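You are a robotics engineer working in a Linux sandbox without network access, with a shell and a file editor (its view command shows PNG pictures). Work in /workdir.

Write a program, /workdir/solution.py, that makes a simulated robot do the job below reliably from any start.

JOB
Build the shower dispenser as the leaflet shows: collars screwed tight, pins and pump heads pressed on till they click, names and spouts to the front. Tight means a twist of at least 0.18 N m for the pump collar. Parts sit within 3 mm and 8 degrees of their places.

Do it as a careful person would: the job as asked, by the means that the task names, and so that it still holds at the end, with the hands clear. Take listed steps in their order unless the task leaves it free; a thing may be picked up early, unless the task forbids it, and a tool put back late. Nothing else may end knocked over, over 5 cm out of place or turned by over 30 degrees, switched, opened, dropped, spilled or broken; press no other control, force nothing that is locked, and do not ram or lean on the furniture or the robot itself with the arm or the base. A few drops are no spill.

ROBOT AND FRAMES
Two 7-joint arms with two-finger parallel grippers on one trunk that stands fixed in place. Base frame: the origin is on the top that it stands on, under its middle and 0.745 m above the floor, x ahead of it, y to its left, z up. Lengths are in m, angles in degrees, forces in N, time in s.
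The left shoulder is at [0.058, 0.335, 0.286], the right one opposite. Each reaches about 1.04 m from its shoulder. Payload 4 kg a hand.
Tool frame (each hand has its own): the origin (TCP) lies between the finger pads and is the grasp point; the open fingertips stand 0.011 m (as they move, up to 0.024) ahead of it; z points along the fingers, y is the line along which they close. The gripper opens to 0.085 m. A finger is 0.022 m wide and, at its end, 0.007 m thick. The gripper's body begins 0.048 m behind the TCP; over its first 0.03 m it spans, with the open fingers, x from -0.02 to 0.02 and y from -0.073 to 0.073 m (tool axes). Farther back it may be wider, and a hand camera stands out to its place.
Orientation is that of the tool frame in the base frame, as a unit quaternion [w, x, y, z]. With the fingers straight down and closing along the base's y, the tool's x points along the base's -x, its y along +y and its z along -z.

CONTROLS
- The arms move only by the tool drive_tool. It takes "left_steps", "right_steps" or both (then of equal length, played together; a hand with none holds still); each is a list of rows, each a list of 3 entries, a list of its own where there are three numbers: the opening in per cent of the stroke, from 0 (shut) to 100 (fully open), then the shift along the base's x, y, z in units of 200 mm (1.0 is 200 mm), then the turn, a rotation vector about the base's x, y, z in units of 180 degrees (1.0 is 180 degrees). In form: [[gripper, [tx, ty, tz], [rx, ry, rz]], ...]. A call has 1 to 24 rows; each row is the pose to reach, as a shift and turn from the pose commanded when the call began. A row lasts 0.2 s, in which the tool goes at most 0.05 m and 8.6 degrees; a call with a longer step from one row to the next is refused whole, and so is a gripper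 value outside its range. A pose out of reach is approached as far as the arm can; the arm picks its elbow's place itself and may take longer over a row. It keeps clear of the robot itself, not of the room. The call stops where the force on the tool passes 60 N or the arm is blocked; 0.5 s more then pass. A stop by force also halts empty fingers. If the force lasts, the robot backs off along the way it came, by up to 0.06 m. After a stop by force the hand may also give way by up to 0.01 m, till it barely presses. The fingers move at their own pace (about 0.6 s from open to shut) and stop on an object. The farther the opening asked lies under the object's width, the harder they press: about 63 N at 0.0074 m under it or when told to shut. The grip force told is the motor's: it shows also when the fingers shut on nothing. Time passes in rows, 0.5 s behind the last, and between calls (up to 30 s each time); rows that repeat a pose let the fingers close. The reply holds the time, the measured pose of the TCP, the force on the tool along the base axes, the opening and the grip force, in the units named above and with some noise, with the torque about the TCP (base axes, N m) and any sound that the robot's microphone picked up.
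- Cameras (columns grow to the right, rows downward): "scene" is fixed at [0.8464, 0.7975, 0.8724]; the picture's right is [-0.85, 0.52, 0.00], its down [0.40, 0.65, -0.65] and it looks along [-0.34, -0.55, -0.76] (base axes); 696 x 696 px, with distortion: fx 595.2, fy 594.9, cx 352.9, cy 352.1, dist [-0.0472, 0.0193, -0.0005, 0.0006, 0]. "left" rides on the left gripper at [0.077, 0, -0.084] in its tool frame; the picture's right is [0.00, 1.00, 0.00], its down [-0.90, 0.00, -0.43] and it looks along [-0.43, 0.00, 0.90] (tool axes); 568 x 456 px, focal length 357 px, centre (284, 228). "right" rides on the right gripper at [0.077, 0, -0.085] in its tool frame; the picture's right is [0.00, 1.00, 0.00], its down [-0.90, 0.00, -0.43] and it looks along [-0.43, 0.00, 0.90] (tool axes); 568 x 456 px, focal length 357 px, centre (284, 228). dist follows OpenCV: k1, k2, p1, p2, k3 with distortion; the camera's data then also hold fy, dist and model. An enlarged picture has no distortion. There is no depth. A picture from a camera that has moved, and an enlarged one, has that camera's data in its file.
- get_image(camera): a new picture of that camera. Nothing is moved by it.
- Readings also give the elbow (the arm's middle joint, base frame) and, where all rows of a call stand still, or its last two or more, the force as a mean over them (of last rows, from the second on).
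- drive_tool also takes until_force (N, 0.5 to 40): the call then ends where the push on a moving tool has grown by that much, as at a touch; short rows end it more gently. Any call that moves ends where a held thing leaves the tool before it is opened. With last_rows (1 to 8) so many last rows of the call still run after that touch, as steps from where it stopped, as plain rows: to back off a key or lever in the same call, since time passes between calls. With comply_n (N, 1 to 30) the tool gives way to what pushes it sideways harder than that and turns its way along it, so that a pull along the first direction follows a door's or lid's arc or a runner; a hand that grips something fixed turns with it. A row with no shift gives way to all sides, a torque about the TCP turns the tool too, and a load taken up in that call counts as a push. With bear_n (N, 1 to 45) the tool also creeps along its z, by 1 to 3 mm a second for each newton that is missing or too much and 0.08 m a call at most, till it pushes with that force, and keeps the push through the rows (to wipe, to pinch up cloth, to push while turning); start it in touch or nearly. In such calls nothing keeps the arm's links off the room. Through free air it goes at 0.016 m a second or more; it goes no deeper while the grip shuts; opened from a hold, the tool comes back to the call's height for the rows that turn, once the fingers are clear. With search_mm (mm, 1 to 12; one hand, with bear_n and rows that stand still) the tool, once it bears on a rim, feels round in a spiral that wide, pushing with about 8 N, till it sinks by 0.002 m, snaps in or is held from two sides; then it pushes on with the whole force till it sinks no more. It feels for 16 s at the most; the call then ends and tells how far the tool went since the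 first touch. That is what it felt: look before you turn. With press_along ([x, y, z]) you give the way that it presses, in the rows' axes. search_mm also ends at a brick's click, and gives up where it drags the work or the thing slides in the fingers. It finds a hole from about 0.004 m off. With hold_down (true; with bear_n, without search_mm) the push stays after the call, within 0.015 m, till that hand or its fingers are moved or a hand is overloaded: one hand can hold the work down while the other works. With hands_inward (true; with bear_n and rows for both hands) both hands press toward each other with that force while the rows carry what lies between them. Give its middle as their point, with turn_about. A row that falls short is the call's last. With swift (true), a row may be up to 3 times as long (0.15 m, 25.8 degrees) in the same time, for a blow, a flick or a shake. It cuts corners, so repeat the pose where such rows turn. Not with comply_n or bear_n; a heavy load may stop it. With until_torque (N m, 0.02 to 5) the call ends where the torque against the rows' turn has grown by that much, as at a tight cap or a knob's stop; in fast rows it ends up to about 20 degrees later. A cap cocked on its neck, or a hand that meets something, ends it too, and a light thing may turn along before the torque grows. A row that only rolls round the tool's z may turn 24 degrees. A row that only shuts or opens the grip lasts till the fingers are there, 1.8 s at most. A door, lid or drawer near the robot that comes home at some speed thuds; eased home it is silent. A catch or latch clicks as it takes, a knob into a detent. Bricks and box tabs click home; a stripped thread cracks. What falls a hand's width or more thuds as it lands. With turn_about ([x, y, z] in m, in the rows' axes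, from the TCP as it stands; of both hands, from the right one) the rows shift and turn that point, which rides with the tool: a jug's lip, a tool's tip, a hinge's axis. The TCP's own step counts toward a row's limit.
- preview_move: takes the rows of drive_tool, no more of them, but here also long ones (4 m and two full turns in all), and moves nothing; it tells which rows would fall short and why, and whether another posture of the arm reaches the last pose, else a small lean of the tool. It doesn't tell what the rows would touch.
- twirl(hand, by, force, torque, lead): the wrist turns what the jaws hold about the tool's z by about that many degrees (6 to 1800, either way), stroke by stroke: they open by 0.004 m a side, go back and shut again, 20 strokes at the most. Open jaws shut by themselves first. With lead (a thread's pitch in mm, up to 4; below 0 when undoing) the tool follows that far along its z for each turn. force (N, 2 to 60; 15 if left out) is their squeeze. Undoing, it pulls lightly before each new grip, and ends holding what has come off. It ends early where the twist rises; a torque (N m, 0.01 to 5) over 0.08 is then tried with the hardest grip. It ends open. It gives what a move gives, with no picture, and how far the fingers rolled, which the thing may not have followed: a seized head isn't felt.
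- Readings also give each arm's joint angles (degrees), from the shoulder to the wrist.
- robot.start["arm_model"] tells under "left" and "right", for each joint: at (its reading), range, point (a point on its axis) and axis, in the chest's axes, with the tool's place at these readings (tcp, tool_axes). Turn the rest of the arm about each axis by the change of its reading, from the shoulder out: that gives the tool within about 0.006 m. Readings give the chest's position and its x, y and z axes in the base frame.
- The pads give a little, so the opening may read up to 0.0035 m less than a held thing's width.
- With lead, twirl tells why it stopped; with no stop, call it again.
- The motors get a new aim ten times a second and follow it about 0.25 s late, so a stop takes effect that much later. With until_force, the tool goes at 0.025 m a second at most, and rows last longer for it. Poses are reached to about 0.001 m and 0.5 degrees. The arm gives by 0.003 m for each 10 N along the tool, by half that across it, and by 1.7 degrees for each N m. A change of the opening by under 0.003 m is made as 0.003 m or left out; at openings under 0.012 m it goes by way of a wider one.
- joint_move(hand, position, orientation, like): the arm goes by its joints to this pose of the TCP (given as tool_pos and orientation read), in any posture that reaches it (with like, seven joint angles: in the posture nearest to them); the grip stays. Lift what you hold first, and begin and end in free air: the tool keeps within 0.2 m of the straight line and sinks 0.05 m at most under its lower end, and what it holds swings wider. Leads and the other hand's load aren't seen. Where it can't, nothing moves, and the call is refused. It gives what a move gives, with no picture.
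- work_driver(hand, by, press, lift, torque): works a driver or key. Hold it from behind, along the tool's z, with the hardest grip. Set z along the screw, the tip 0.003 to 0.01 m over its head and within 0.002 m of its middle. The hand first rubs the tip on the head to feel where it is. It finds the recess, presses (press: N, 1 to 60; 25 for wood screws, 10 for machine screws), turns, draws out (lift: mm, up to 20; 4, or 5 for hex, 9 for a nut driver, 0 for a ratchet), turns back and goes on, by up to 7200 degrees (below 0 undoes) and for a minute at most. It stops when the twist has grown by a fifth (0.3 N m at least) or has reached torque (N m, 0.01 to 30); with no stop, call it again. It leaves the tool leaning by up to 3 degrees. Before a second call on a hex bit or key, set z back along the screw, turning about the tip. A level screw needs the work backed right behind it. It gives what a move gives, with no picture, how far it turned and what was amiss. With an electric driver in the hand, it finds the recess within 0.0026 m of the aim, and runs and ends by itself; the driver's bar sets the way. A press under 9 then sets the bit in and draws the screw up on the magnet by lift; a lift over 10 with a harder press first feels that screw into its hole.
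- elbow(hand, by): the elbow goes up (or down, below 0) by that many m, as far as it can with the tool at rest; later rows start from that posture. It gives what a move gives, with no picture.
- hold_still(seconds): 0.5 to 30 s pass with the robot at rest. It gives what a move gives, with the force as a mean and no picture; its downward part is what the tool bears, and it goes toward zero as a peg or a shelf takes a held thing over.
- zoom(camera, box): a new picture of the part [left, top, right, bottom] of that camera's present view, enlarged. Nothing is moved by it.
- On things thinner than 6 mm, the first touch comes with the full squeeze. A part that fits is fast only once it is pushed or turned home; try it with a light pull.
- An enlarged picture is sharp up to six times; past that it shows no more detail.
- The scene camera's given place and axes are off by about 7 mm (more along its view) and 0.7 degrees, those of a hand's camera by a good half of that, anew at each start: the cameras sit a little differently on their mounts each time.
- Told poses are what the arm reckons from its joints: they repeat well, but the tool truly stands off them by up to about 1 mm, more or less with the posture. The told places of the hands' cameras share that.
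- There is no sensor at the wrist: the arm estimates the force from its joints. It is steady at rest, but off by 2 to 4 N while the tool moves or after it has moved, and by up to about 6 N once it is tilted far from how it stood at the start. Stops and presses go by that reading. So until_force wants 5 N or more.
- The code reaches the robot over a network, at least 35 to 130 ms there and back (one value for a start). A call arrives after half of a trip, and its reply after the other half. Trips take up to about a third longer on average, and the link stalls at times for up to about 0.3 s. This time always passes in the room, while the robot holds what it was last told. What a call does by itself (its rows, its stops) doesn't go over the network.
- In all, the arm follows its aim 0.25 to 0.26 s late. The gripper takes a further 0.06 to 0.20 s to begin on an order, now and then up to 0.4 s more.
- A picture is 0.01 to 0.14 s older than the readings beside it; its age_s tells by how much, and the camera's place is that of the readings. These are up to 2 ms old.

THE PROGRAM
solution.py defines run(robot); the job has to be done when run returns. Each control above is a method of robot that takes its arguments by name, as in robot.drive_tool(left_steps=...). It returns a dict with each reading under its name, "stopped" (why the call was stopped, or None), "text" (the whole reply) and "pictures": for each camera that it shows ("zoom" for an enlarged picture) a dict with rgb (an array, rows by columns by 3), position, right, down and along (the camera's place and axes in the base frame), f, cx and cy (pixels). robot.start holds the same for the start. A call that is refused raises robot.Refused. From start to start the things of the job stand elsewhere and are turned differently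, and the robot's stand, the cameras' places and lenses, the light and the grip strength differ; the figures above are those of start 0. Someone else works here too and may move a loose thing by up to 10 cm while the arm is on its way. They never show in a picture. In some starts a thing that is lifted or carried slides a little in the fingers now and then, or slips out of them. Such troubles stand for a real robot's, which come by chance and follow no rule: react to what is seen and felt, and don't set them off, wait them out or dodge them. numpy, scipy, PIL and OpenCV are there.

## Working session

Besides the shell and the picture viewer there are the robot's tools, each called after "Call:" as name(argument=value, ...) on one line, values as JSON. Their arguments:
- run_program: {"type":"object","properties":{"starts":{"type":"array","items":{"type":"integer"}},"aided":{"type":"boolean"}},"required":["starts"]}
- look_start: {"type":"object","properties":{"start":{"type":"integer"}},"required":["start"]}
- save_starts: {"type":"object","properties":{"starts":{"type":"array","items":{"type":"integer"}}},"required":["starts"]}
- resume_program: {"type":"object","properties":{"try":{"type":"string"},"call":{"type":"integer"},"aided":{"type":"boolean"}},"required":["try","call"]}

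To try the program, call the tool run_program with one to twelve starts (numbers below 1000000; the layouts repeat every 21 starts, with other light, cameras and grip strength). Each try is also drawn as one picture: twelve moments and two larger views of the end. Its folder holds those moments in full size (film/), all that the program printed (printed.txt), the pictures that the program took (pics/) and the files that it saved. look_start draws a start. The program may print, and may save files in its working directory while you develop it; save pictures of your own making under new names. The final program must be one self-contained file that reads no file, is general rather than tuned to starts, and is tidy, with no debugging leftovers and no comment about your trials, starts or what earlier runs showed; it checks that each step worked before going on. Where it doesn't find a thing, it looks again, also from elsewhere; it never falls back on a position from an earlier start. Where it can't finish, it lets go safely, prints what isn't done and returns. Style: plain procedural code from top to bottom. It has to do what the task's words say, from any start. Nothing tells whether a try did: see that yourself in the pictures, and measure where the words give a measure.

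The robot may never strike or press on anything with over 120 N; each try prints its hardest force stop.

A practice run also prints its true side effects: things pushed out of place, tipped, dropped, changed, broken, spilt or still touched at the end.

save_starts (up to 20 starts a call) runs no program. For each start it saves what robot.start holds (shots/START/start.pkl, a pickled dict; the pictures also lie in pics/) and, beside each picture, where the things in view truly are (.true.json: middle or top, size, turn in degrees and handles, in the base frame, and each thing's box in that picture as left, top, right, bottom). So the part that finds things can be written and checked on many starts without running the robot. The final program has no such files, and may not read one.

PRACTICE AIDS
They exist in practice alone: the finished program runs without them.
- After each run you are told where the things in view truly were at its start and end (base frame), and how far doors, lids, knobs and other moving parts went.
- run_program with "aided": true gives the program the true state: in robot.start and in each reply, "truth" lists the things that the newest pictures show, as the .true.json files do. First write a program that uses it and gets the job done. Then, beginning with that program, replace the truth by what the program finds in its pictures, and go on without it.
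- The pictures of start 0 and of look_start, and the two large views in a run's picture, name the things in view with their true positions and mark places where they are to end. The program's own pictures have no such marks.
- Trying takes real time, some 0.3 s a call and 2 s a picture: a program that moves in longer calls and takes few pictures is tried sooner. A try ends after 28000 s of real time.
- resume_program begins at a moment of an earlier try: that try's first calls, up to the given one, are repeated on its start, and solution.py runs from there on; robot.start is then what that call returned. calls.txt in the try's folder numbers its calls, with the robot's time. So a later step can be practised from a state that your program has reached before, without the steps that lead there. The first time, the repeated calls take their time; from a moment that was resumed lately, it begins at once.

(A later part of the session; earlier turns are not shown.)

```bash
cd /workdir; ls dev runs; wc -l dev/*.py
```

```text
dev:
ba.py
base.pkl
base2.pkl
build.py
dv.py
eye21.pkl
m1.py
m10.py
m11.py
m12.py
m13.py
m14.py
m2.py
m3.py
m4.py
m5.py
m6.py
m7.py
m8.py
m9.py
mini.py
mont.py
p0_head.py
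p1_geom.py
p2_parts.py
p3_fit.py
p3b_search.py
p4_arm.py
p5_move.py
p6_look.py
t1.py
x0.py
x1.py

runs:
001_start0
004_start9
005_start0
006_start0
007_start0
007_start2
008_start21
009_start0
010_start0
011_start1
011_start6
011_start8
   41 dev/ba.py
    4 dev/build.py
   54 dev/dv.py
   12 dev/m1.py
   14 dev/m10.py
   14 dev/m11.py
   12 dev/m12.py
   26 dev/m13.py
   26 dev/m14.py
   15 dev/m2.py
    6 dev/m3.py
   21 dev/m4.py
   14 dev/m5.py
   10 dev/m6.py
   14 dev/m7.py
   25 dev/m8.py
   17 dev/m9.py
   25 dev/mini.py
   14 dev/mont.py
    7 dev/p0_head.py
  185 dev/p1_geom.py
  120 dev/p2_parts.py
  133 dev/p3_fit.py
  110 dev/p3b_search.py
  110 dev/p4_arm.py
  180 dev/p5_move.py
  209 dev/p6_look.py
   20 dev/t1.py
   36 dev/x0.py
   14 dev/x1.py
 1488 total
```

```bash
cd /workdir; cat runs/011_start1/log.txt | cut -c1-220 | head -150
```

```text
   1    1.2  ## drive_tool {"left joints allow a turn about the tool's z of": [330.0, -40.0]} [[-0.1, 0.1, -0.7]]
   2    3.1  ## drive_tool {"right joints allow a turn about the tool's z of": [360.0, -30.0]} [[-0.1, 0.1, -0.6]]
   3   10.9   swing left [-70.13   3.75   0.1   80.07  -0.    96.18   0.24] -> None cpu0.0
   3   10.9  travel left W[ 176.4  649.3  430.  -180.     0.    70. ] -> True cpu0.0
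   4   19.8   swing right [-70.12   3.75   0.1   80.07  -0.01  96.18   0.21] -> None cpu0.0
   4   19.8  travel right W[ 176.4 -649.7  430.   180.     0.   -70. ] -> True cpu0.0
   5   21.2   ## drive_tool {"left joints allow a turn about the tool's z of": [170.0, -170.0]} [[0.3, -0.5, -0.8]]
   7   22.2   snap left #1 f810
   8   23.3   ## drive_tool {"left joints allow a turn about the tool's z of": [170.0, -170.0]} [[0.3, -0.3, -0.7]]
  10   24.4   snap left #2 f541
  11   25.6   ## drive_tool {"left joints allow a turn about the tool's z of": [170.0, -170.0]} [[0.5, -0.6, -0.7]]
  13   26.7   snap left #3 f372
  13   26.7  calibrate left -> True cpu0.5
  13   26.7  [-0.13 -0.66 -3.82  0.06 -0.56  0.25]
  14   28.8   ## drive_tool {"right joints allow a turn about the tool's z of": [170.0, -170.0]} [[0.4, -0.5, -0.8]]
  16   29.9   snap right #4 f810
  17   31.0   ## drive_tool {"right joints allow a turn about the tool's z of": [170.0, -170.0]} [[0.2, -0.5, -0.7]]
  19   32.0   snap right #5 f538
  20   33.1   ## drive_tool {"right joints allow a turn about the tool's z of": [170.0, -170.0]} [[0.3, -0.5, -0.7]]
  22   34.2   snap right #6 f373
  22   34.2  calibrate right -> False cpu0.7
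  22   34.2  [-0.15  0.09  5.92 -0.59 -0.25  0.39]
  23   34.2   snap scene #7 f685
  24   34.2   snap scene #8 f1939
  25   34.2   snap scene #9 f3261
  25   34.2   find_leaflet scene -> True cpu0.1
  26   39.9     swing left [-38.64  21.66 -30.64 106.45 -26.79  49.77  52.62] -> None cpu0.0
  26   39.9    travel left W[ 32.3  71.8 223.2 158.5 -24.1 -21.5] -> True cpu0.0
  26   39.9   look_from [498.21 211.33  59.64] 300 0 -> left cpu0.1
  28   41.0   snap left #10 f372
  28   41.0   find_leaflet scene -> True cpu0.1
  28   41.0  find_workplace  -> True cpu1.6
  28   41.0  [485.46 209.59  12.     0.     0.     0.03] [-14.42   5.49  -2.63  -0.39   0.52   0.42] W[-5.2 -6.1  0.   0.   0.  -0. ] W[-121.2   22.1  -12.     0.   -30.     2.3]
  29   44.9    swing left [-70.13   3.75   0.1   80.07  -0.    96.18   0.24] -> None cpu0.0
  29   44.9   travel left W[-308.9  439.8  418.   180.     0.    70. ] -> True cpu0.0
  31   45.9   snap scene #11 f956
  31   45.9    refine scene green bottle {pose:W[-485.6 -209.4  -12.     0.     0.    -0. ]} W[ -34.9 -257.7    0.     0.     0.    -0. ] 3.01 -> (W[ -35.3 -257.1   -0.1    0.1    0.2    1.2],0.93,1.00) cpu0.0
  32   45.9    snap scene #12 f4176
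  32   45.9    refine scene green bottle {pose:W[-485.6 -209.4  -12.     0.     0.    -0. ]} W[ -35.3 -257.1   -0.1    0.1    0.2    1.2] 2 -> (W[ -35.2 -257.    -0.1    0.1    0.2    0.5],0.89,1.00) cpu0.0
  32   45.9   seek green bottle scene [485.49 149.59  12.  ] 540 -> True cpu0.5
  32   45.9    refine scene orange bottle {pose:W[-485.6 -209.4  -12.     0.     0.    -0. ]} W[  13.1 -454.3  -12.     0.     0.    67.5] 3.01 -> (W[  13.8 -454.4  -12.     0.    -0.    67.4],0.50,1.00) cpu0.0
  33   45.9    snap scene #13 f4144
  33   45.9    refine scene orange bottle {pose:W[-485.6 -209.4  -12.     0.     0.    -0. ]} W[  13.8 -454.4  -12.     0.    -0.    67.4] 2 -> (W[  14.5 -454.9  -12.     0.    -0.    66.3],0.21,1.00) cpu0.1
  33   45.9    refine scene orange bottle {pose:W[-485.6 -209.4   10.     0.    90.     0. ]} W[  19.4 -410.4   10.   112.5   90.     0. ] 3.01 -> (W[  21.2 -410.6    9.9 -112.9   89.9  133.6],0.97,1.00) cpu0.0
  34   45.9    snap scene #14 f4147
  34   45.9    refine scene orange bottle {pose:W[-485.6 -209.4   10.     0.    90.     0. ]} W[  21.2 -410.6    9.9 -112.9   89.9  133.6] 2 -> (W[  21.2 -411.2    9.9 -102.1   89.9  144.1],0.98,1.00) cpu0.0
  34   45.9   seek orange bottle scene [485.49 149.59  12.  ] 540 -> True cpu1.4
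  34   45.9    refine scene blue bottle {pose:W[-485.6 -209.4  -12.     0.     0.    -0. ]} W[ -37.  -175.5    0.     0.     0.    -0. ] 3.01 -> (W[ -35.6 -175.2   -0.    -0.1    0.1    0.6],0.95,1.00) cpu0.0
  35   45.9    snap scene #15 f4182
  35   45.9    refine scene blue bottle {pose:W[-485.6 -209.4  -12.     0.     0.    -0. ]} W[ -35.6 -175.2   -0.    -0.1    0.1    0.6] 2 -> (W[ -35.  -174.9   -0.     0.1    0.2   -0.1],0.97,1.00) cpu0.1
  35   45.9   seek blue bottle scene [485.49 149.59  12.  ] 540 -> True cpu0.9
  35   45.9    refine scene drip grid {pose:W[-485.6 -209.4  -12.     0.     0.    -0. ]} W[ 107.6 -258.9    0.     0.     0.    -0. ] 4.42 -> (W[ 107.1 -259.8   -0.1    0.1    0.2   -0.1],0.91,1.00) cpu0.1
  36   45.9    snap scene #16 f4109
  36   45.9    refine scene drip grid {pose:W[-485.6 -209.4  -12.     0.     0.    -0. ]} W[ 107.1 -259.8   -0.1    0.1    0.2   -0.1] 2 -> (W[ 106.8 -259.9   -0.1    0.     0.3   -0. ],0.69,1.00) cpu0.1
  36   45.9    refine scene drip grid {pose:W[-485.6 -209.4  -12.     0.     0.    -0. ]} W[ 107.6 -236.6    0.     0.     0.    -0. ] 4.42 -> (W[ 107.2 -236.5   -0.     0.     0.2   -0.1],0.56,1.00) cpu0.1
  37   45.9    snap scene #17 f4077
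  37   45.9    refine scene drip grid {pose:W[-485.6 -209.4  -12.     0.     0.    -0. ]} W[ 107.2 -236.5   -0.     0.     0.2   -0.1] 2 -> (W[ 106.8 -236.3    0.     0.     0.3   -0. ],0.42,1.00) cpu0.1
  37   45.9    refine scene drip grid {pose:W[-485.6 -209.4  -12.     0.     0.    -0. ]} W[162.2  13.4   0.    0.    0.   -0. ] 4.42 -> (W[162.5  12.9   0.   -0.   -0.    0.1],0.35,1.00) cpu0.1
  37   45.9    refine scene drip grid {pose:W[-485.6 -209.4    9.   180.     0.   180. ]} W[ 107.6 -262.1   21.   180.     0.   180. ] 4.42 -> (W[ 107.1 -262.    21.2 -179.9   -0.1 -179.9],0.90,1.00) cpu0.1
  38   45.9    snap scene #18 f4074
  38   45.9    refine scene drip grid {pose:W[-485.6 -209.4    9.   180.     0.   180. ]} W[ 107.1 -262.    21.2 -179.9   -0.1 -179.9] 2 -> (W[ 107.  -261.7   21.2 -179.9   -0.3 -180. ],0.56,1.00) cpu0.1
  38   45.9    refine scene drip grid {pose:W[-485.6 -209.4    9.   180.     0.   180. ]} W[155.8 -28.3  21.  180.    0.  180. ] 4.42 -> (W[ 155.8  -27.3   21.  -180.    -0.1  180. ],0.41,1.00) cpu0.1
  39   45.9    snap scene #19 f4083
  39   45.9    refine scene drip grid {pose:W[-485.6 -209.4    9.   180.     0.   180. ]} W[ 155.8  -27.3   21.  -180.    -0.1  180. ] 2 -> (W[ 156.4  -26.5   21.  -180.    -0.  -179.9],0.23,1.00) cpu0.1
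  39   45.9    refine scene drip grid {pose:W[-485.6 -209.4    9.   180.     0.   180. ]} W[ 107.6 -236.6   21.   180.     0.   180. ] 4.42 -> (W[ 107.1 -236.4   21.1 -180.    -0.1  179.9],0.56,1.00) cpu0.1
  40   45.9    snap scene #20 f4112
  40   45.9    refine scene drip grid {pose:W[-485.6 -209.4    9.   180.     0.   180. ]} W[ 107.1 -236.4   21.1 -180.    -0.1  179.9] 2 -> (W[ 107.  -236.8   21.1 -180.    -0.2 -180. ],0.42,1.00) cpu0.1
  40   45.9    refine scene drip grid {pose:W[-485.6 -209.4    6.     0.    90.     0. ]} W[ 177.2  -28.3   18.  -180.    90.     0. ] 4.42 -> (W[ 178.6  -28.    18.    32.5   90.  -147.5],0.35,1.00) cpu0.0
  40   45.9    refine scene drip grid {pose:W[-485.6 -209.4    6.     0.    90.     0. ]} W[-388.3  311.3    6.    90.    90.     0. ] 4.42 -> (W[-388.   310.7    6.   142.9   90.    53.3],0.21,0.62) cpu0.1
  40   45.9    refine scene drip grid {pose:W[-485.6 -209.4    6.     0.    90.     0. ]} W[-352.9  314.5    6.    90.    90.     0. ] 4.42 -> (W[-353.1  314.8    6.  -159.5   90.   109.9],0.35,0.87) cpu0.1
  41   45.9    snap scene #21 f4135
  41   45.9    refine scene drip grid {pose:W[-485.6 -209.4    6.     0.    90.     0. ]} W[-353.1  314.8    6.  -159.5   90.   109.9] 2 -> (W[-353.4  315.     6.  -164.    90.   105.4],0.16,0.88) cpu0.1
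  41   45.9   seek drip grid scene [485.49 149.59  12.  ] 540 -> True cpu6.9
  41   45.9    refine scene drip trough {pose:W[-485.6 -209.4  -12.     0.     0.    -0. ]} W[  32.1 -258.7    0.     0.     0.    -0. ] 4.65 -> (W[  32.7 -259.8   -0.    -0.     0.2    0. ],0.99,1.00) cpu0.1
  42   45.9    snap scene #22 f4041
  42   45.9    refine scene drip trough {pose:W[-485.6 -209.4  -12.     0.     0.    -0. ]} W[  32.7 -259.8   -0.    -0.     0.2    0. ] 2 -> (W[  32.8 -259.9   -0.1   -0.     0.1   -0. ],1.00,1.00) cpu0.1
  42   45.9   seek drip trough scene [485.49 149.59  12.  ] 540 -> True cpu5.1
  42   45.9    refine scene pump of the green bottle {pose:W[-485.6 -209.4   86.     0.     0.    -0. ]} W[-36.3 175.2  98.    0.    0.   -0. ] 3.26 -> (W[-35.4 175.3  97.9   0.2   0.1   0. ],0.93,1.00) cpu0.1
  43   45.9    snap scene #23 f4173
  43   45.9    refine scene pump of the green bottle {pose:W[-485.6 -209.4   86.     0.     0.    -0. ]} W[-35.4 175.3  97.9   0.2   0.1   0. ] 2 -> (W[-34.8 175.1  97.9   0.2   0.2   0.9],0.99,1.00) cpu0.1
  43   45.9   seek pump of the green bottle scene [485.49 149.59  12.  ] 540 -> True cpu3.2
  43   45.9    refine scene pump of the orange bottle {pose:W[-485.6 -209.4   86.     0.     0.    -0. ]} W[-36.3 257.   98.    0.    0.   -0. ] 3.26 -> (W[-34.8 257.3  97.9   0.1   0.1   0.5],0.87,1.00) cpu0.1
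  44   45.9    snap scene #24 f4164
  44   45.9    refine scene pump of the orange bottle {pose:W[-485.6 -209.4   86.     0.     0.    -0. ]} W[-34.8 257.3  97.9   0.1   0.1   0.5] 2 -> (W[-34.8 257.2  97.9   0.1   0.2   1.3],0.97,1.00) cpu0.1
  44   45.9   seek pump of the orange bottle scene [485.49 149.59  12.  ] 540 -> True cpu3.0
  44   45.9    refine scene pump of the blue bottle {pose:W[-485.6 -209.4   86.     0.     0.    -0. ]} W[-33.9 338.7  98.    0.    0.   -0. ] 3.26 -> (W[-34.2 339.3  98.    0.    0.2   1.3],0.84,1.00) cpu0.1
  45   45.9    snap scene #25 f4147
  45   45.9    refine scene pump of the blue bottle {pose:W[-485.6 -209.4   86.     0.     0.    -0. ]} W[-34.2 339.3  98.    0.    0.2   1.3] 2 -> (W[-34.7 339.4  98.    0.    0.2   1.5],0.94,1.00) cpu0.1
  45   45.9   seek pump of the blue bottle scene [485.49 149.59  12.  ] 540 -> True cpu3.4
  45   45.9    refine scene locking bar {pose:W[-485.6 -209.4   -2.     0.     0.    -0. ]} W[157.1   0.4  10.    0.    0.   -0. ] 5.67 -> (W[155.7  -0.6  10.   -0.   -0.1  -0.1],0.33,1.00) cpu0.1
  45   45.9    refine scene locking bar {pose:W[-485.6 -209.4   -2.     0.     0.    -0. ]} W[-17.6 -16.   10.    0.    0.   -0. ] 5.67 -> (W[-18.9 -14.6  10.    0.    0.    0.5],0.57,0.47) cpu0.1
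  46   45.9    snap scene #26 f3493
  46   45.9    refine scene locking bar {pose:W[-485.6 -209.4   -2.     0.     0.    -0. ]} W[-18.9 -14.6  10.    0.    0.    0.5] 2 -> (W[-19.  -15.2  10.    0.    0.    0.6],0.35,0.48) cpu0.1
  46   45.9    refine scene locking bar {pose:W[-485.6 -209.4   -2.     0.     0.    -0. ]} W[-477.5  -83.2   -2.     0.     0.    -0. ] 5.67 -> (W[-476.6  -83.4   -2.    -0.     0.    -0.8],0.14,0.30) cpu0.1
  46   45.9    refine scene locking bar {pose:W[-485.6 -209.4  -12.     0.     0.    -0. ]} W[-485.8  -83.2  -12.     0.     0.    -0. ] 5.67 -> (W[-484.8  -82.8  -12.     0.     0.    -1. ],0.14,0.30) cpu0.1
  46   45.9    refine scene locking bar {pose:W[-485.6 -209.4  -12.     0.     0.    -0. ]} W[-489.9   -2.4  -12.     0.     0.    -0. ] 5.67 -> (W[-489.2   -1.6  -12.     0.     0.    -0.3],0.18,0.43) cpu0.1
  46   45.9    refine scene locking bar {pose:W[-485.6 -209.4  -12.     0.     0.    -0. ]} W[-272.   414.2  -12.     0.     0.    -0. ] 5.67 -> (W[-272.7  413.7  -12.     0.    -0.    -0.1],0.31,1.00) cpu0.1
  46   45.9   seek locking bar scene [485.49 149.59  12.  ] 540 -> False cpu3.0
  46   45.9    refine scene head of the green bottle {pose:W[-485.6 -209.4  -12.     0.     0.    -0. ]} W[ 90.  338.6   0.    0.    0.   -0. ] 2 -> (W[ 89.7 339.3   0.    0.    0.   -1.3],0.96,1.00) cpu0.1
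  47   45.9    snap scene #27 f4152
  47   45.9    refine scene head of the green bottle {pose:W[-485.6 -209.4  -12.     0.     0.    -0. ]} W[ 89.7 339.3   0.    0.    0.   -1.3] 2 -> (W[ 90.  339.5   0.    0.    0.   -0.6],0.95,1.00) cpu0.1
  47   45.9   seek head of the green bottle scene [485.49 149.59  12.  ] 540 -> True cpu7.5
  47   45.9    refine scene head of the orange bottle {pose:W[-485.6 -209.4  -12.     0.     0.    -0. ]} W[ 90. 257.   0.   0.   0.  -0.] 2 -> (W[ 89.8 257.2   0.    0.    0.   -1.2],0.96,1.00) cpu0.1
  48   45.9    snap scene #28 f4167
  48   45.9    refine scene head of the orange bottle {pose:W[-485.6 -209.4  -12.     0.     0.    -0. ]} W[ 89.8 257.2   0.    0.    0.   -1.2] 2 -> (W[ 89.9 257.3   0.    0.    0.   -0.5],0.95,1.00) cpu0.1
  48   45.9   seek head of the orange bottle scene [485.49 149.59  12.  ] 540 -> True cpu7.6
  48   45.9    refine scene head of the blue bottle {pose:W[-485.6 -209.4  -12.     0.     0.    -0. ]} W[ 91.2 174.2   0.    0.    0.   -0. ] 2 -> (W[ 89.8 175.    0.    0.    0.   -2.1],0.95,1.00) cpu0.1
  49   45.9    snap scene #29 f4179
  49   45.9    refine scene head of the blue bottle {pose:W[-485.6 -209.4  -12.     0.     0.    -0. ]} W[ 89.8 175.    0.    0.    0.   -2.1] 2 -> (W[ 89.8 175.1   0.    0.    0.1  -2.4],0.85,1.00) cpu0.1
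  49   45.9   seek head of the blue bottle scene [485.49 149.59  12.  ] 540 -> True cpu7.6
  49   45.9    refine scene collar of the green bottle {pose:W[-485.6 -209.4  -12.     0.     0.    -0. ]} W[ 12.  254.2   0.    0.    0.   -0. ] 2 -> (W[ 12.3 253.7  -0.   -0.1  -0.    1.9],0.97,1.00) cpu0.1
  50   45.9    snap scene #30 f4170
  50   45.9    refine scene collar of the green bottle {pose:W[-485.6 -209.4  -12.     0.     0.    -0. ]} W[ 12.3 253.7  -0.   -0.1  -0.    1.9] 2 -> (W[ 12.1 253.9   0.   -0.1  -0.    2.4],0.89,1.00) cpu0.1
  50   45.9   seek collar of the green bottle scene [485.49 149.59  12.  ] 540 -> True cpu22.8
  50   45.9    refine scene collar of the orange bottle {pose:W[-485.6 -209.4  -12.     0.     0.    -0. ]} W[ 31. 339.   0.   0.   0.  -0.] 2 -> (W[ 30.8 339.1  -0.   -0.1  -0.    0.2],0.98,1.00) cpu0.1
  51   45.9    snap scene #31 f4155
  51   45.9    refine scene collar of the orange bottle {pose:W[-485.6 -209.4  -12.     0.     0.    -0. ]} W[ 30.8 339.1  -0.   -0.1  -0.    0.2] 2 -> (W[ 30.2 339.2  -0.   -0.1  -0.    0.3],0.85,1.00) cpu0.1
  51   45.9   seek collar of the orange bottle scene [485.49 149.59  12.  ] 540 -> True cpu22.3
  51   45.9    refine scene collar of the blue bottle {pose:W[-485.6 -209.4  -12.     0.     0.    -0. ]} W[ 28.9 176.3   0.    0.    0.   -0. ] 2 -> (W[ 30.2 175.4  -0.   -0.    0.   -0.2],0.85,1.00) cpu0.1
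  52   45.9    snap scene #32 f4179
  52   45.9    refine scene collar of the blue bottle {pose:W[-485.6 -209.4  -12.     0.     0.    -0. ]} W[ 30.2 175.4  -0.   -0.    0.   -0.2] 2 -> (W[ 30.3 175.   -0.   -0.    0.    0.1],0.86,1.00) cpu0.1
  52   45.9   seek collar of the blue bottle scene [485.49 149.59  12.  ] 540 -> True cpu23.3
  52   45.9    refine scene first pin {pose:W[-485.6 -209.4   11.     0.     0.    -0. ]} W[179.7 195.2  23.    0.    0.   -0. ] 2 -> (W[180.2 194.7  23.    0.1   0.1  -0.2],1.00,1.00) cpu0.1
  53   45.9    snap scene #33 f4170
  53   45.9    refine scene first pin {pose:W[-485.6 -209.4   11.     0.     0.    -0. ]} W[180.2 194.7  23.    0.1   0.1  -0.2] 2 -> (W[180.3 194.6  23.    0.1   0.1  -0.2],1.00,1.00) cpu0.1
  53   45.9   seek first pin scene [485.49 149.59  12.  ] 540 -> True cpu1.3
  53   45.9    refine scene second pin {pose:W[-485.6 -209.4   11.     0.     0.    -0. ]} W[181.7 242.1  23.    0.    0.   -0. ] 2 -> (W[181.6 241.2  23.    0.    0.    0.2],0.81,1.00) cpu0.1
  54   45.9    snap scene #34 f4164
  54   45.9    refine scene second pin {pose:W[-485.6 -209.4   11.     0.     0.    -0. ]} W[181.6 241.2  23.    0.    0.    0.2] 2 -> (W[181.6 241.1  23.    0.    0.    0.2],0.72,1.00) cpu0.1
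  54   45.9   seek second pin scene [485.49 149.59  12.  ] 540 -> True cpu1.6
  54   45.9    refine scene green name plate {pose:W[-485.6 -209.4  -12.     0.     0.    -0. ]} W[ 169.5 -339.     0.     0.     0.    -0. ] 2 -> (W[ 170.2 -339.1    0.    -0.1   -0.1    0.8],0.90,1.00) cpu0.1
  55   45.9    snap scene #35 f4164
  55   45.9    refine scene green name plate {pose:W[-485.6 -209.4  -12.     0.     0.    -0. ]} W[ 170.2 -339.1    0.    -0.1   -0.1    0.8] 2 -> (W[ 170.1 -338.9   -0.    -0.     0.    -0.2],0.94,1.00) cpu0.1
  55   45.9   seek green name plate scene [485.49 149.59  12.  ] 540 -> True cpu2.0
  55   45.9    refine scene orange name plate {pose:W[-485.6 -209.4  -12.     0.     0.    -0. ]} W[ 169.5 -175.4    0.     0.     0.    -0. ] 2 -> (W[ 170.1 -175.1    0.1   -0.     0.1    0.4],0.88,1.00) cpu0.1
  56   45.9    snap scene #36 f4182
  56   45.9    refine scene orange name plate {pose:W[-485.6 -209.4  -12.     0.     0.    -0. ]} W[ 170.1 -175.1    0.1   -0.     0.1    0.4] 2 -> (W[ 170.2 -175.1    0.    -0.     0.3   -0. ],0.98,1.00) cpu0.1
  56   45.9   seek orange name plate scene [485.49 149.59  12.  ] 540 -> True cpu2.2
  56   45.9    refine scene blue name plate {pose:W[-485.6 -209.4  -12.     0.     0.    -0. ]} W[ 169.5 -257.2    0.     0.     0.    -0. ] 2 -> (W[ 170.2 -257.2    0.    -0.    -0.1    0.4],0.92,1.00) cpu0.1
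  57   45.9    snap scene #37 f4176
  57   45.9    refine scene blue name plate {pose:W[-485.6 -209.4  -12.     0.     0.    -0. ]} W[ 170.2 -257.2    0.    -0.    -0.1    0.4] 2 -> (W[ 170.1 -257.1    0.    -0.     0.1    0. ],0.97,1.00) cpu0.1
  57   45.9   seek blue name plate scene [485.49 149.59  12.  ] 540 -> True cpu8.7
  57   45.9  survey (drip trough,drip grid,green name plate,orange name plate,blue name plate,green bottle) -> None cpu134.3
  57   45.9  drip trough W[  32.8 -259.9   -0.1   -0.     0.1   -0. ] [0] False
  57   45.9  drip grid W[ 106.8 -259.9   -0.1    0.     0.3   -0. ] [0] False
  57   45.9  green name plate W[ 170.1 -338.9   -0.    -0.     0.    -0.2] [0] False
  57   45.9  orange name plate W[ 170.2 -175.1    0.    -0.     0.3   -0. ] [0] False
  57   45.9  blue name plate W[ 170.1 -257.1    0.    -0.     0.1    0. ] [0] False
  57   45.9  green bottle W[ -35.2 -257.    -0.1    0.1    0.2    0.5] [0] False
  57   45.9  orange bottle W[  21.2 -411.2    9.9 -102.1   89.9  144.1] [1] False
```

```bash
cd /workdir; cat dev/p0_head.py dev/p1_geom.py dev/p2_parts.py
```

```text
"""Builds the shower dispenser as its leaflet shows. Lengths are in mm and angles in degrees."""
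import itertools

import cv2
import numpy as np
from scipy.spatial.transform import Rotation

# ---------------------------------------------------------------- frames

def unit(v):
    v = np.asarray(v, float)
    return v / np.maximum(np.linalg.norm(v, axis=-1, keepdims=True), 1e-12)


def frame(p=(0, 0, 0), rot=None):
    T = np.eye(4)
    T[:3, 3] = p
    if rot is not None:
        T[:3, :3] = rot
    return T


def shift(x, y, z):
    return frame((x, y, z))


def turn(axis, degrees):
    axis = np.eye(3)['xyz'.index(axis)] if isinstance(axis, str) else unit(axis)
    return frame(rot=cv2.Rodrigues(axis * np.radians(degrees))[0])


def inverse(T):
    return frame(-T[:3, :3].T @ T[:3, 3], T[:3, :3].T)


def apply(T, points):
    return np.asarray(points, float) @ T[:3, :3].T + T[:3, 3]


def rotvec(rot):
    return Rotation.from_matrix(rot[:3, :3]).as_rotvec()


def angle(a, b):
    return float(np.degrees(np.arccos(np.clip(unit(a) @ unit(b), -1, 1))))


def heading(v):
    return float(np.degrees(np.arctan2(v[1], v[0])))


def wrap(degrees):
    return (degrees + 180) % 360 - 180


def nudge(T, twist):
    """Shift T and turn it about its own origin; both are given in the outer frame."""
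    return frame(T[:3, 3] + twist[:3], cv2.Rodrigues(np.asarray(twist[3:6], float))[0] @ T[:3, :3])


def between(A, B, share):
    return nudge(A, share * np.r_[B[:3, 3] - A[:3, 3], rotvec(B[:3, :3] @ A[:3, :3].T)])


def raised(T, height):
    return shift(0, 0, height) @ T


def gap(A, B):
    """Distance in mm and angle in degrees between two frames."""
    return float(np.linalg.norm(A[:3, 3] - B[:3, 3])), float(np.degrees(np.linalg.norm(rotvec(A[:3, :3] @ B[:3, :3].T))))


# ---------------------------------------------------------------- solids

def box(x0, x1, y0, y1, z0, z1, fillet=0.0, cut=False, edges=True):
    lo, hi = np.minimum([x0, y0, z0], [x1, y1, z1]), np.maximum([x0, y0, z0], [x1, y1, z1])
    return dict(round=False, lo=lo.astype(float), hi=hi.astype(float), fillet=fillet, cut=cut, edges=edges)


def rod(r, z0, z1, x=0.0, y=0.0, fillet=0.0, cut=False, edges=True):
    return dict(box(x - r, x + r, y - r, y + r, z0, z1, fillet, cut, edges), round=True)


def depth_in(solid, points):
    """How deep the points lie in a solid (below zero: outside)."""
    half = (solid['hi'] - solid['lo']) / 2
    d = np.abs(points - (solid['hi'] + solid['lo']) / 2)
    if solid['round']:
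        q = np.stack([np.hypot(d[..., 0], d[..., 1]) - half[0], d[..., 2] - half[2]], -1)
    else:
        q = d - half
    return -np.linalg.norm(np.maximum(q, 0), axis=-1) - np.minimum(q.max(-1), 0)


def filled(solids, points):
    inside = np.zeros(len(points), bool)
    for s in solids:
        hit = depth_in(s, points) > 0
        inside = inside & ~hit if s['cut'] else inside | hit
    return inside


def ray_span(solid, origin, rays, margin):
    """Where the rays origin + t * ray enter and leave a solid that is shrunk by margin."""
    lo, hi = solid['lo'] + margin, solid['hi'] - margin
    safe = np.where(np.abs(rays) < 1e-9, 1e-9, rays)
    a, b = (lo - origin) / safe, (hi - origin) / safe
    near, far = np.minimum(a, b), np.maximum(a, b)
    if not solid['round']:
        return near.max(1), far.min(1)
    o, d = origin[:2] - (lo[:2] + hi[:2]) / 2, safe[:, :2]
    dd, od = (d * d).sum(1), d @ o
    root = od ** 2 - dd * (o @ o - ((hi[0] - lo[0]) / 2) ** 2)
    reach = np.sqrt(np.maximum(root, 0))
    enter, leave = np.maximum((-od - reach) / dd, near[:, 2]), np.minimum((-od + reach) / dd, far[:, 2])
    return enter, np.where(root > 0, leave, enter - 1)


def hidden(solids, eye, points, margin=0.25):
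    """Which points the solids hide from the eye; all in the solids' frame."""
    rays = points - eye
    cuts = [ray_span(s, eye, rays, -abs(margin)) for s in solids if s['cut']]
    out = np.zeros(len(points), bool)
    for s in solids:
        if not s['cut']:
            enter, leave = ray_span(s, eye, rays, margin + (0.42 * s['fillet'] if margin > 0 else 0))
            leave = np.minimum(leave, 1)
            for a, b in cuts + cuts[::-1]:
                enter = np.where((a <= enter) & (b > enter), b, enter)
            out |= (enter < leave) & (leave > 0)
    return out


def shape(solids, step=2.0, keep=None):
    """Solids with samples of their edges: place, tangent, the normals of both faces, and radius."""
    rows, eye = [], np.eye(3)

    def add(points, tangent, n1, n2, radius, side=0):
        columns = [np.broadcast_to(v, points.shape) for v in (points, tangent, n1, n2)]
        rows.append(np.column_stack(columns + [np.full(len(points), radius), np.full(len(points), side)]))

    def spread(a, b):
        n = max(int((b - a) / step + 0.37), 1)
        return a + (b - a) * (np.arange(n) + 0.5) / n

    for s in solids:
        if not s['edges']:
            continue
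        middle, half, f = (s['lo'] + s['hi']) / 2, (s['hi'] - s['lo']) / 2, s['fillet']
        sign = -1 if s['cut'] else 1
        if s['round']:
            phi = np.linspace(0, 2 * np.pi, max(int(6.3 * half[0] / step + 0.37), 16), endpoint=False)
            out = np.column_stack([np.cos(phi), np.sin(phi), 0 * phi])
            for end in (-1, 1):
                add(middle + out * (half[0] - f) + eye[2] * end * (half[2] - f), np.cross(eye[2], out), out * sign, eye[2] * end, f)
                if not s['cut']:
                    add(middle + np.outer(spread(f - half[2], half[2] - f), eye[2]), eye[2], eye[0], eye[1], half[0], end)
            continue
        for k in range(3):
            i, j = (k + 1) % 3, (k + 2) % 3
            for a in (-1, 1):
                for b in (-1, 1):
                    corner = middle + eye[i] * a * (half[i] - f) + eye[j] * b * (half[j] - f)
                    flip = [sign if axis != 2 else 1 for axis in (i, j)]
                    add(corner + np.outer(spread(f - half[k], half[k] - f), eye[k]), eye[k], eye[i] * a * flip[0], eye[j] * b * flip[1], f)
    rows = np.vstack(rows)
    P, n1, n2, radius, side = rows[:, :3], rows[:, 6:9], rows[:, 9:12], rows[:, 12:13], rows[:, 13]
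    corner = P + radius * (n1 + n2)
    quarters = [filled(solids, corner + 0.2 * (a * n1 + b * n2)) for a, b in ((-1, -1), (-1, 1), (1, -1), (1, 1))]
    real = (side != 0) | (quarters[0] & ~quarters[1] & ~quarters[2] & ~quarters[3])
    if keep is not None:
        real &= keep(P)
    rows = rows[real]
    whole = [s for s in solids if not s['cut']]
    lo, hi = np.min([s['lo'] for s in whole], 0), np.max([s['hi'] for s in whole], 0)
    return dict(solids=solids, P=rows[:, :3], T=rows[:, 3:6], n1=rows[:, 6:9], n2=rows[:, 9:12], radius=rows[:, 12], side=rows[:, 13],
                own=np.ones(len(rows), bool), lo=lo, hi=hi, core=(lo + hi) / 2)


def skin(solids, step):
    """Points all over the faces of the solids."""
    points = []
    for s in solids:
        if not s['cut']:
            half = (s['hi'] - s['lo']) / 2
            u = np.stack(np.meshgrid(*[np.linspace(-1, 1, int(2 * h / step) + 2) for h in half]), -1).reshape(-1, 3)
            u = u[np.abs(u).max(1) == 1]
            if s['round']:
                u[:, :2] = unit(u[:, :2]) * np.abs(u[:, :2]).max(1, keepdims=True)
            points.append(s['lo'] + half * (1 + u))
    return np.vstack(points)
# ---------------------------------------------------------------- the kit
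# The work frame lies on the mat under the middle pocket: x points to the dispenser's front, y along its bar.

MAT_TOP = 12.0
POCKETS = {'green': -62.0, 'orange': 0.0, 'blue': 62.0}
SIDES = (-1, 1)
DOWN = turn('y', 180)

MAT = shape([box(-75, 215, -385, 385, -MAT_TOP, 0)], 12)
BASE = shape(
    [box(-28.8, 85.7, -111.7, 111.7, 0, 5.7), box(34.8, 85.9, -94.6, 94.6, 5.7, 11.8), box(37.2, 83.3, -91.1, 91.1, 5.7, 11.8, cut=True),
     box(23, 27, -111.7, 111.7, 5.7, 33.8), box(-28.8, -23, -111.7, 111.7, 5.7, 51.7)]
    + [s for k in SIDES for s in (box(-23, 23, k * 84.9, k * 111.7, 5.7, 69.7), rod(9.9, 69.7, 88, 0, k * 100),
                                  rod(4.5, 87, 88, 0, k * 100, cut=True), box(-23, 23, k * 23, k * 39, 5.7, 33.7))]
    + [s for k in SIDES for y in POCKETS.values() for s in (box(27, 35.7, y + k * 22.8, y + k * 25.9, 5.7, 25.8),
                                                            box(33.1, 35.7, y + k * 19.8, y + k * 22.8, 5.7, 25.8))])
STOPS = [box(x, x + 26, k * 96, k * 121, 0, 8) for x in (-38, 69) for k in SIDES]
LEAFLET = shape([box(-5, 0, -210, 210, 0, 297)]
                + [box(-1, 0, y + 1, y + 100, z + 1, z + 86, cut=True) for y in (-202, -101, 0, 101) for z in (8, 95, 182)], 8)
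LEANING = turn('y', -30)
TRUNK = [rod(55, 0, 100), box(-130, 45, -35, 35, 50, 105), rod(28, 100, 1200, -20)]


def rest(pose, holder=()):
    """A way for a part to lie: its pose over the surface, and the wooden holder under it in the part's frame."""
    return dict(pose=pose, holder=list(holder))


def kind(solids, core, turns, rests, grips, step, keep=None, **facts):
    """core is a point in the part's bulk; turns tells how many turns about z leave it the same, 0 for a round part.

    A grip is a point between the pads, the heading of the closing line, the width, and how far the fingertips reach past the point.
    Among the facts: entry is how far over its place the part begins to be guided, drop how far over it it may be let go,
    and lean how far the tool may lean as it puts the part in.
    """
    body = shape(solids, step, keep)
    for way in rests:
        way['body'] = both = shape(solids + [s for s in way['holder'] if s['edges']], step, keep)
        both.update(core=np.array(core, float), own=np.max([depth_in(s, both['P']) for s in solids], 0) > -0.05)
    return dict(facts, body=body, core=np.array(core, float), turns=turns, rests=rests, grips=grips)


def lying(height, tilt=90, axis='y'):
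    return rest(shift(0, 0, height) @ turn(axis, tilt))


UPRIGHT = np.eye(4)
ALL_ROUND = range(0, 180, 30)
PIN_TUBE = [rod(6.5, -23, 0)]
KINDS = dict(
    trough=kind([box(-22, 22, -90, 90, 0, 3)]
                + [s for k in SIDES for s in (box(k * 19, k * 22, -90, 90, 3, 16), box(-19, 19, k * 87, k * 90, 3, 16))],
                (0, 0, 8), 2, [rest(UPRIGHT), lying(16, 180), lying(22)],
                [((k * 20.5, y, 12), 90, 3, 4) for y in (12, -12, 35, -35, 60, -60) for k in SIDES], 3, entry=6, drop=3, lean=16),
    grid=kind([box(-18, 18, -86, 86, 18, 20.8)] + [box(k * 15, k * 18, -86, 86, 0, 18) for k in SIDES]
              + [box(-15.2, 15.2, y - 3.3, y + 3.3, 18, 20.8, cut=True) for y in (-80, -70, -60, -30, 30, 60, 70, 80)],
              (0, 0, 15), 2, [rest(UPRIGHT), lying(21, 180), lying(18)],
              [((0, y, 16), 90, 36, 4) for y in (0, 20, -20, 42, -42, 62, -62)], 3, entry=13, drop=9, lean=16),
    plate=kind([box(-2.5, 2.5, -22, 22, 0, 30, 0.8)], (0, 0, 18), 1,
               [rest(UPRIGHT, [box(i * 2.9, i * 8, k * 11, k * 19, 0, 9, 0.6) for i in SIDES for k in SIDES]), lying(2.5), rest(UPRIGHT)],
               [((0, 0, 25), 90, 5, 4), ((0, 0, 24), 0, 44, 4)], 1.2, entry=20, drop=14, lean=76),
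    bottle=kind([box(-22, 22, -22, 22, 0, 82, 2.5), rod(11, 82, 103.2), rod(7.5, 102, 103.2, cut=True)], (0, 0, 45), 4, [rest(UPRIGHT), lying(22)],
                [((0, 0, z), yaw, 44, 12) for z in (68, 52) for yaw in (0, 90)], 2, lambda P: (np.hypot(P[:, 0], P[:, 1]) > 14) | (P[:, 2] > 88),
                entry=64, drop=3, lean=16),
    bar=kind([box(-17.9, 17.9, -111.9, 111.9, 0, 5.9)] + [rod(13.4, 4.9, 5.9, 0, y, cut=True) for y in POCKETS.values()]
             + [rod(4.5, 4.9, 5.9, 0, k * 100, cut=True) for k in SIDES], (0, 0, 3), 2,
             [rest(shift(0, 0, 10), [box(i * 10, i * 23, k * 70, k * 95, -10, 3, edges=False) for i in SIDES for k in SIDES]), rest(UPRIGHT)],
             [((0, y, 3), 90, 36, 3.5) for y in (0, 31, -31)], 2.5, entry=22, drop=4, lean=16),
    pin=kind([rod(7.5, 0, 11), rod(6, 11, 12.5), rod(3, -21, 0)], (0, 0, 6), 0,
             [rest(shift(0, 0, 23), PIN_TUBE), lying(7.5), lying(7.3, 102), lying(12.5, 180)],
             [((0, 0, 6), yaw, 15, 4.5) for yaw in ALL_ROUND], 1, entry=21, drop=8, lean=61),
    pump=kind([rod(10.5, 0, 1.3), rod(6, 1.3, 20), rod(3.5, 20, 31, fillet=1), rod(6.5, -30, 0), rod(2, -96, -30)], (0, 0, 10), 0,
              [rest(shift(0, 0, 98), [rod(11.1, -98, 0)]), lying(10.5, 95)],
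              [((0, 0, 12), yaw, 12, 8) for yaw in ALL_ROUND], 1.5, entry=96, drop=12, lean=61),
    collar=kind([rod(14.5, 0, 19), rod(13.3, 19, 20), rod(6.4, 17, 20, cut=True)], (0, 0, 12), 0, [rest(UPRIGHT), lying(20, 180), lying(14.5)],
                [((0, 0, 11), yaw, 29, 7) for yaw in ALL_ROUND], 1.2, entry=46, drop=18, lean=61),
    head=kind([rod(12, 0, 10), rod(13, 10, 18.3, fillet=2.5), box(0, 50, -3.4, 3.4, 12.3, 16.8, 1)], (0, 0, 11), 1,
              [rest(UPRIGHT), lying(18.3, 180), lying(13, 90, 'x'), lying(13, -90, 'x')],
              [((0, 0, 11), yaw, 26, 7) for yaw in (0, 30, -30)], 1.2, entry=9, drop=4, lean=61))


def kit():
    """The parts in the leaflet's order, each with its place in the work frame."""
    rows = [('drip trough', 'trough', 'white', 60.2, 0, 6), ('drip grid', 'grid', 'black', 60.2, 0, 9)]
    rows += [(c + ' name plate', 'plate', c, 30.05, y, 6) for c, y in POCKETS.items()]
    rows += [(c + ' bottle', 'bottle', c, 0, y, 6) for c, y in POCKETS.items()]
    rows += [('locking bar', 'bar', 'black', 0, 0, 88), ('first pin', 'pin', 'red', 0, -100, 94), ('second pin', 'pin', 'red', 0, 100, 94)]
    for name, colour, z in (('pump', 'white', 110), ('collar', 'chrome', 95), ('head', 'black', 132)):
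        rows += [('%s of the %s bottle' % (name, c), name, colour, 0, y, z) for c, y in POCKETS.items()]
    return [dict(KINDS[k], name=name, kind=k, colour=colour, place=shift(x, y, z), pose=None, rest=None, holder=None, done=False)
            for name, k, colour, x, y, z in rows]


# ---------------------------------------------------------------- the gripper

MOUNT = frame((76.75, 0, -85), Rotation.from_euler('zyx', [90, -25.5, 0], degrees=True).as_matrix())
STROKE = 85.0


def fingertip(opening):
    """How far the fingertips stand ahead of the tool point."""
    return float(np.sqrt(57.15 ** 2 - (opening / 2 - 6) ** 2) - 33.1)


def fingers(opening):
    g, tip = opening / 2, fingertip(opening)
    return [s for k in SIDES for s in (
        box(-11, 11, k * g, k * (g + 6.7), tip - 37.5, tip), box(-7.5, 7.5, k * (g + 6.7), k * (g + 12.7), tip - 38, tip - 7),
        box(-19.5, 19.5, k * g, k * (g + 14), tip - 58, tip - 38), box(-14, 14, k * (g + 14), k * (g + 31), tip - 60, tip - 40),
        box(-19.5, 19.5, 0, k * max(g + 31, 62), -100, max(tip - 58, -48)))]


HAND = [rod(39, -170, -98), box(-55, -30, -14, 14, -122, -83), box(35, 99, -14, 14, -122, -83), box(35, 79, -47, 47, -168, -139)]


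def pads(opening):
    """The finger pads without their rounded corners and their hidden backs."""
    g, tip = opening / 2 + 0.05, fingertip(opening)
    return shape([box(-11, 11, k * g, k * (g + 6.6), tip - 37.5, tip) for k in SIDES], 1.0,
                 lambda P: ~((P[:, 2] > tip - 4) & (np.abs(P[:, 0]) > 7)) & ~((np.abs(P[:, 1]) > g + 2) & (P[:, 0] < 10) & (P[:, 2] < tip - 1)))
```

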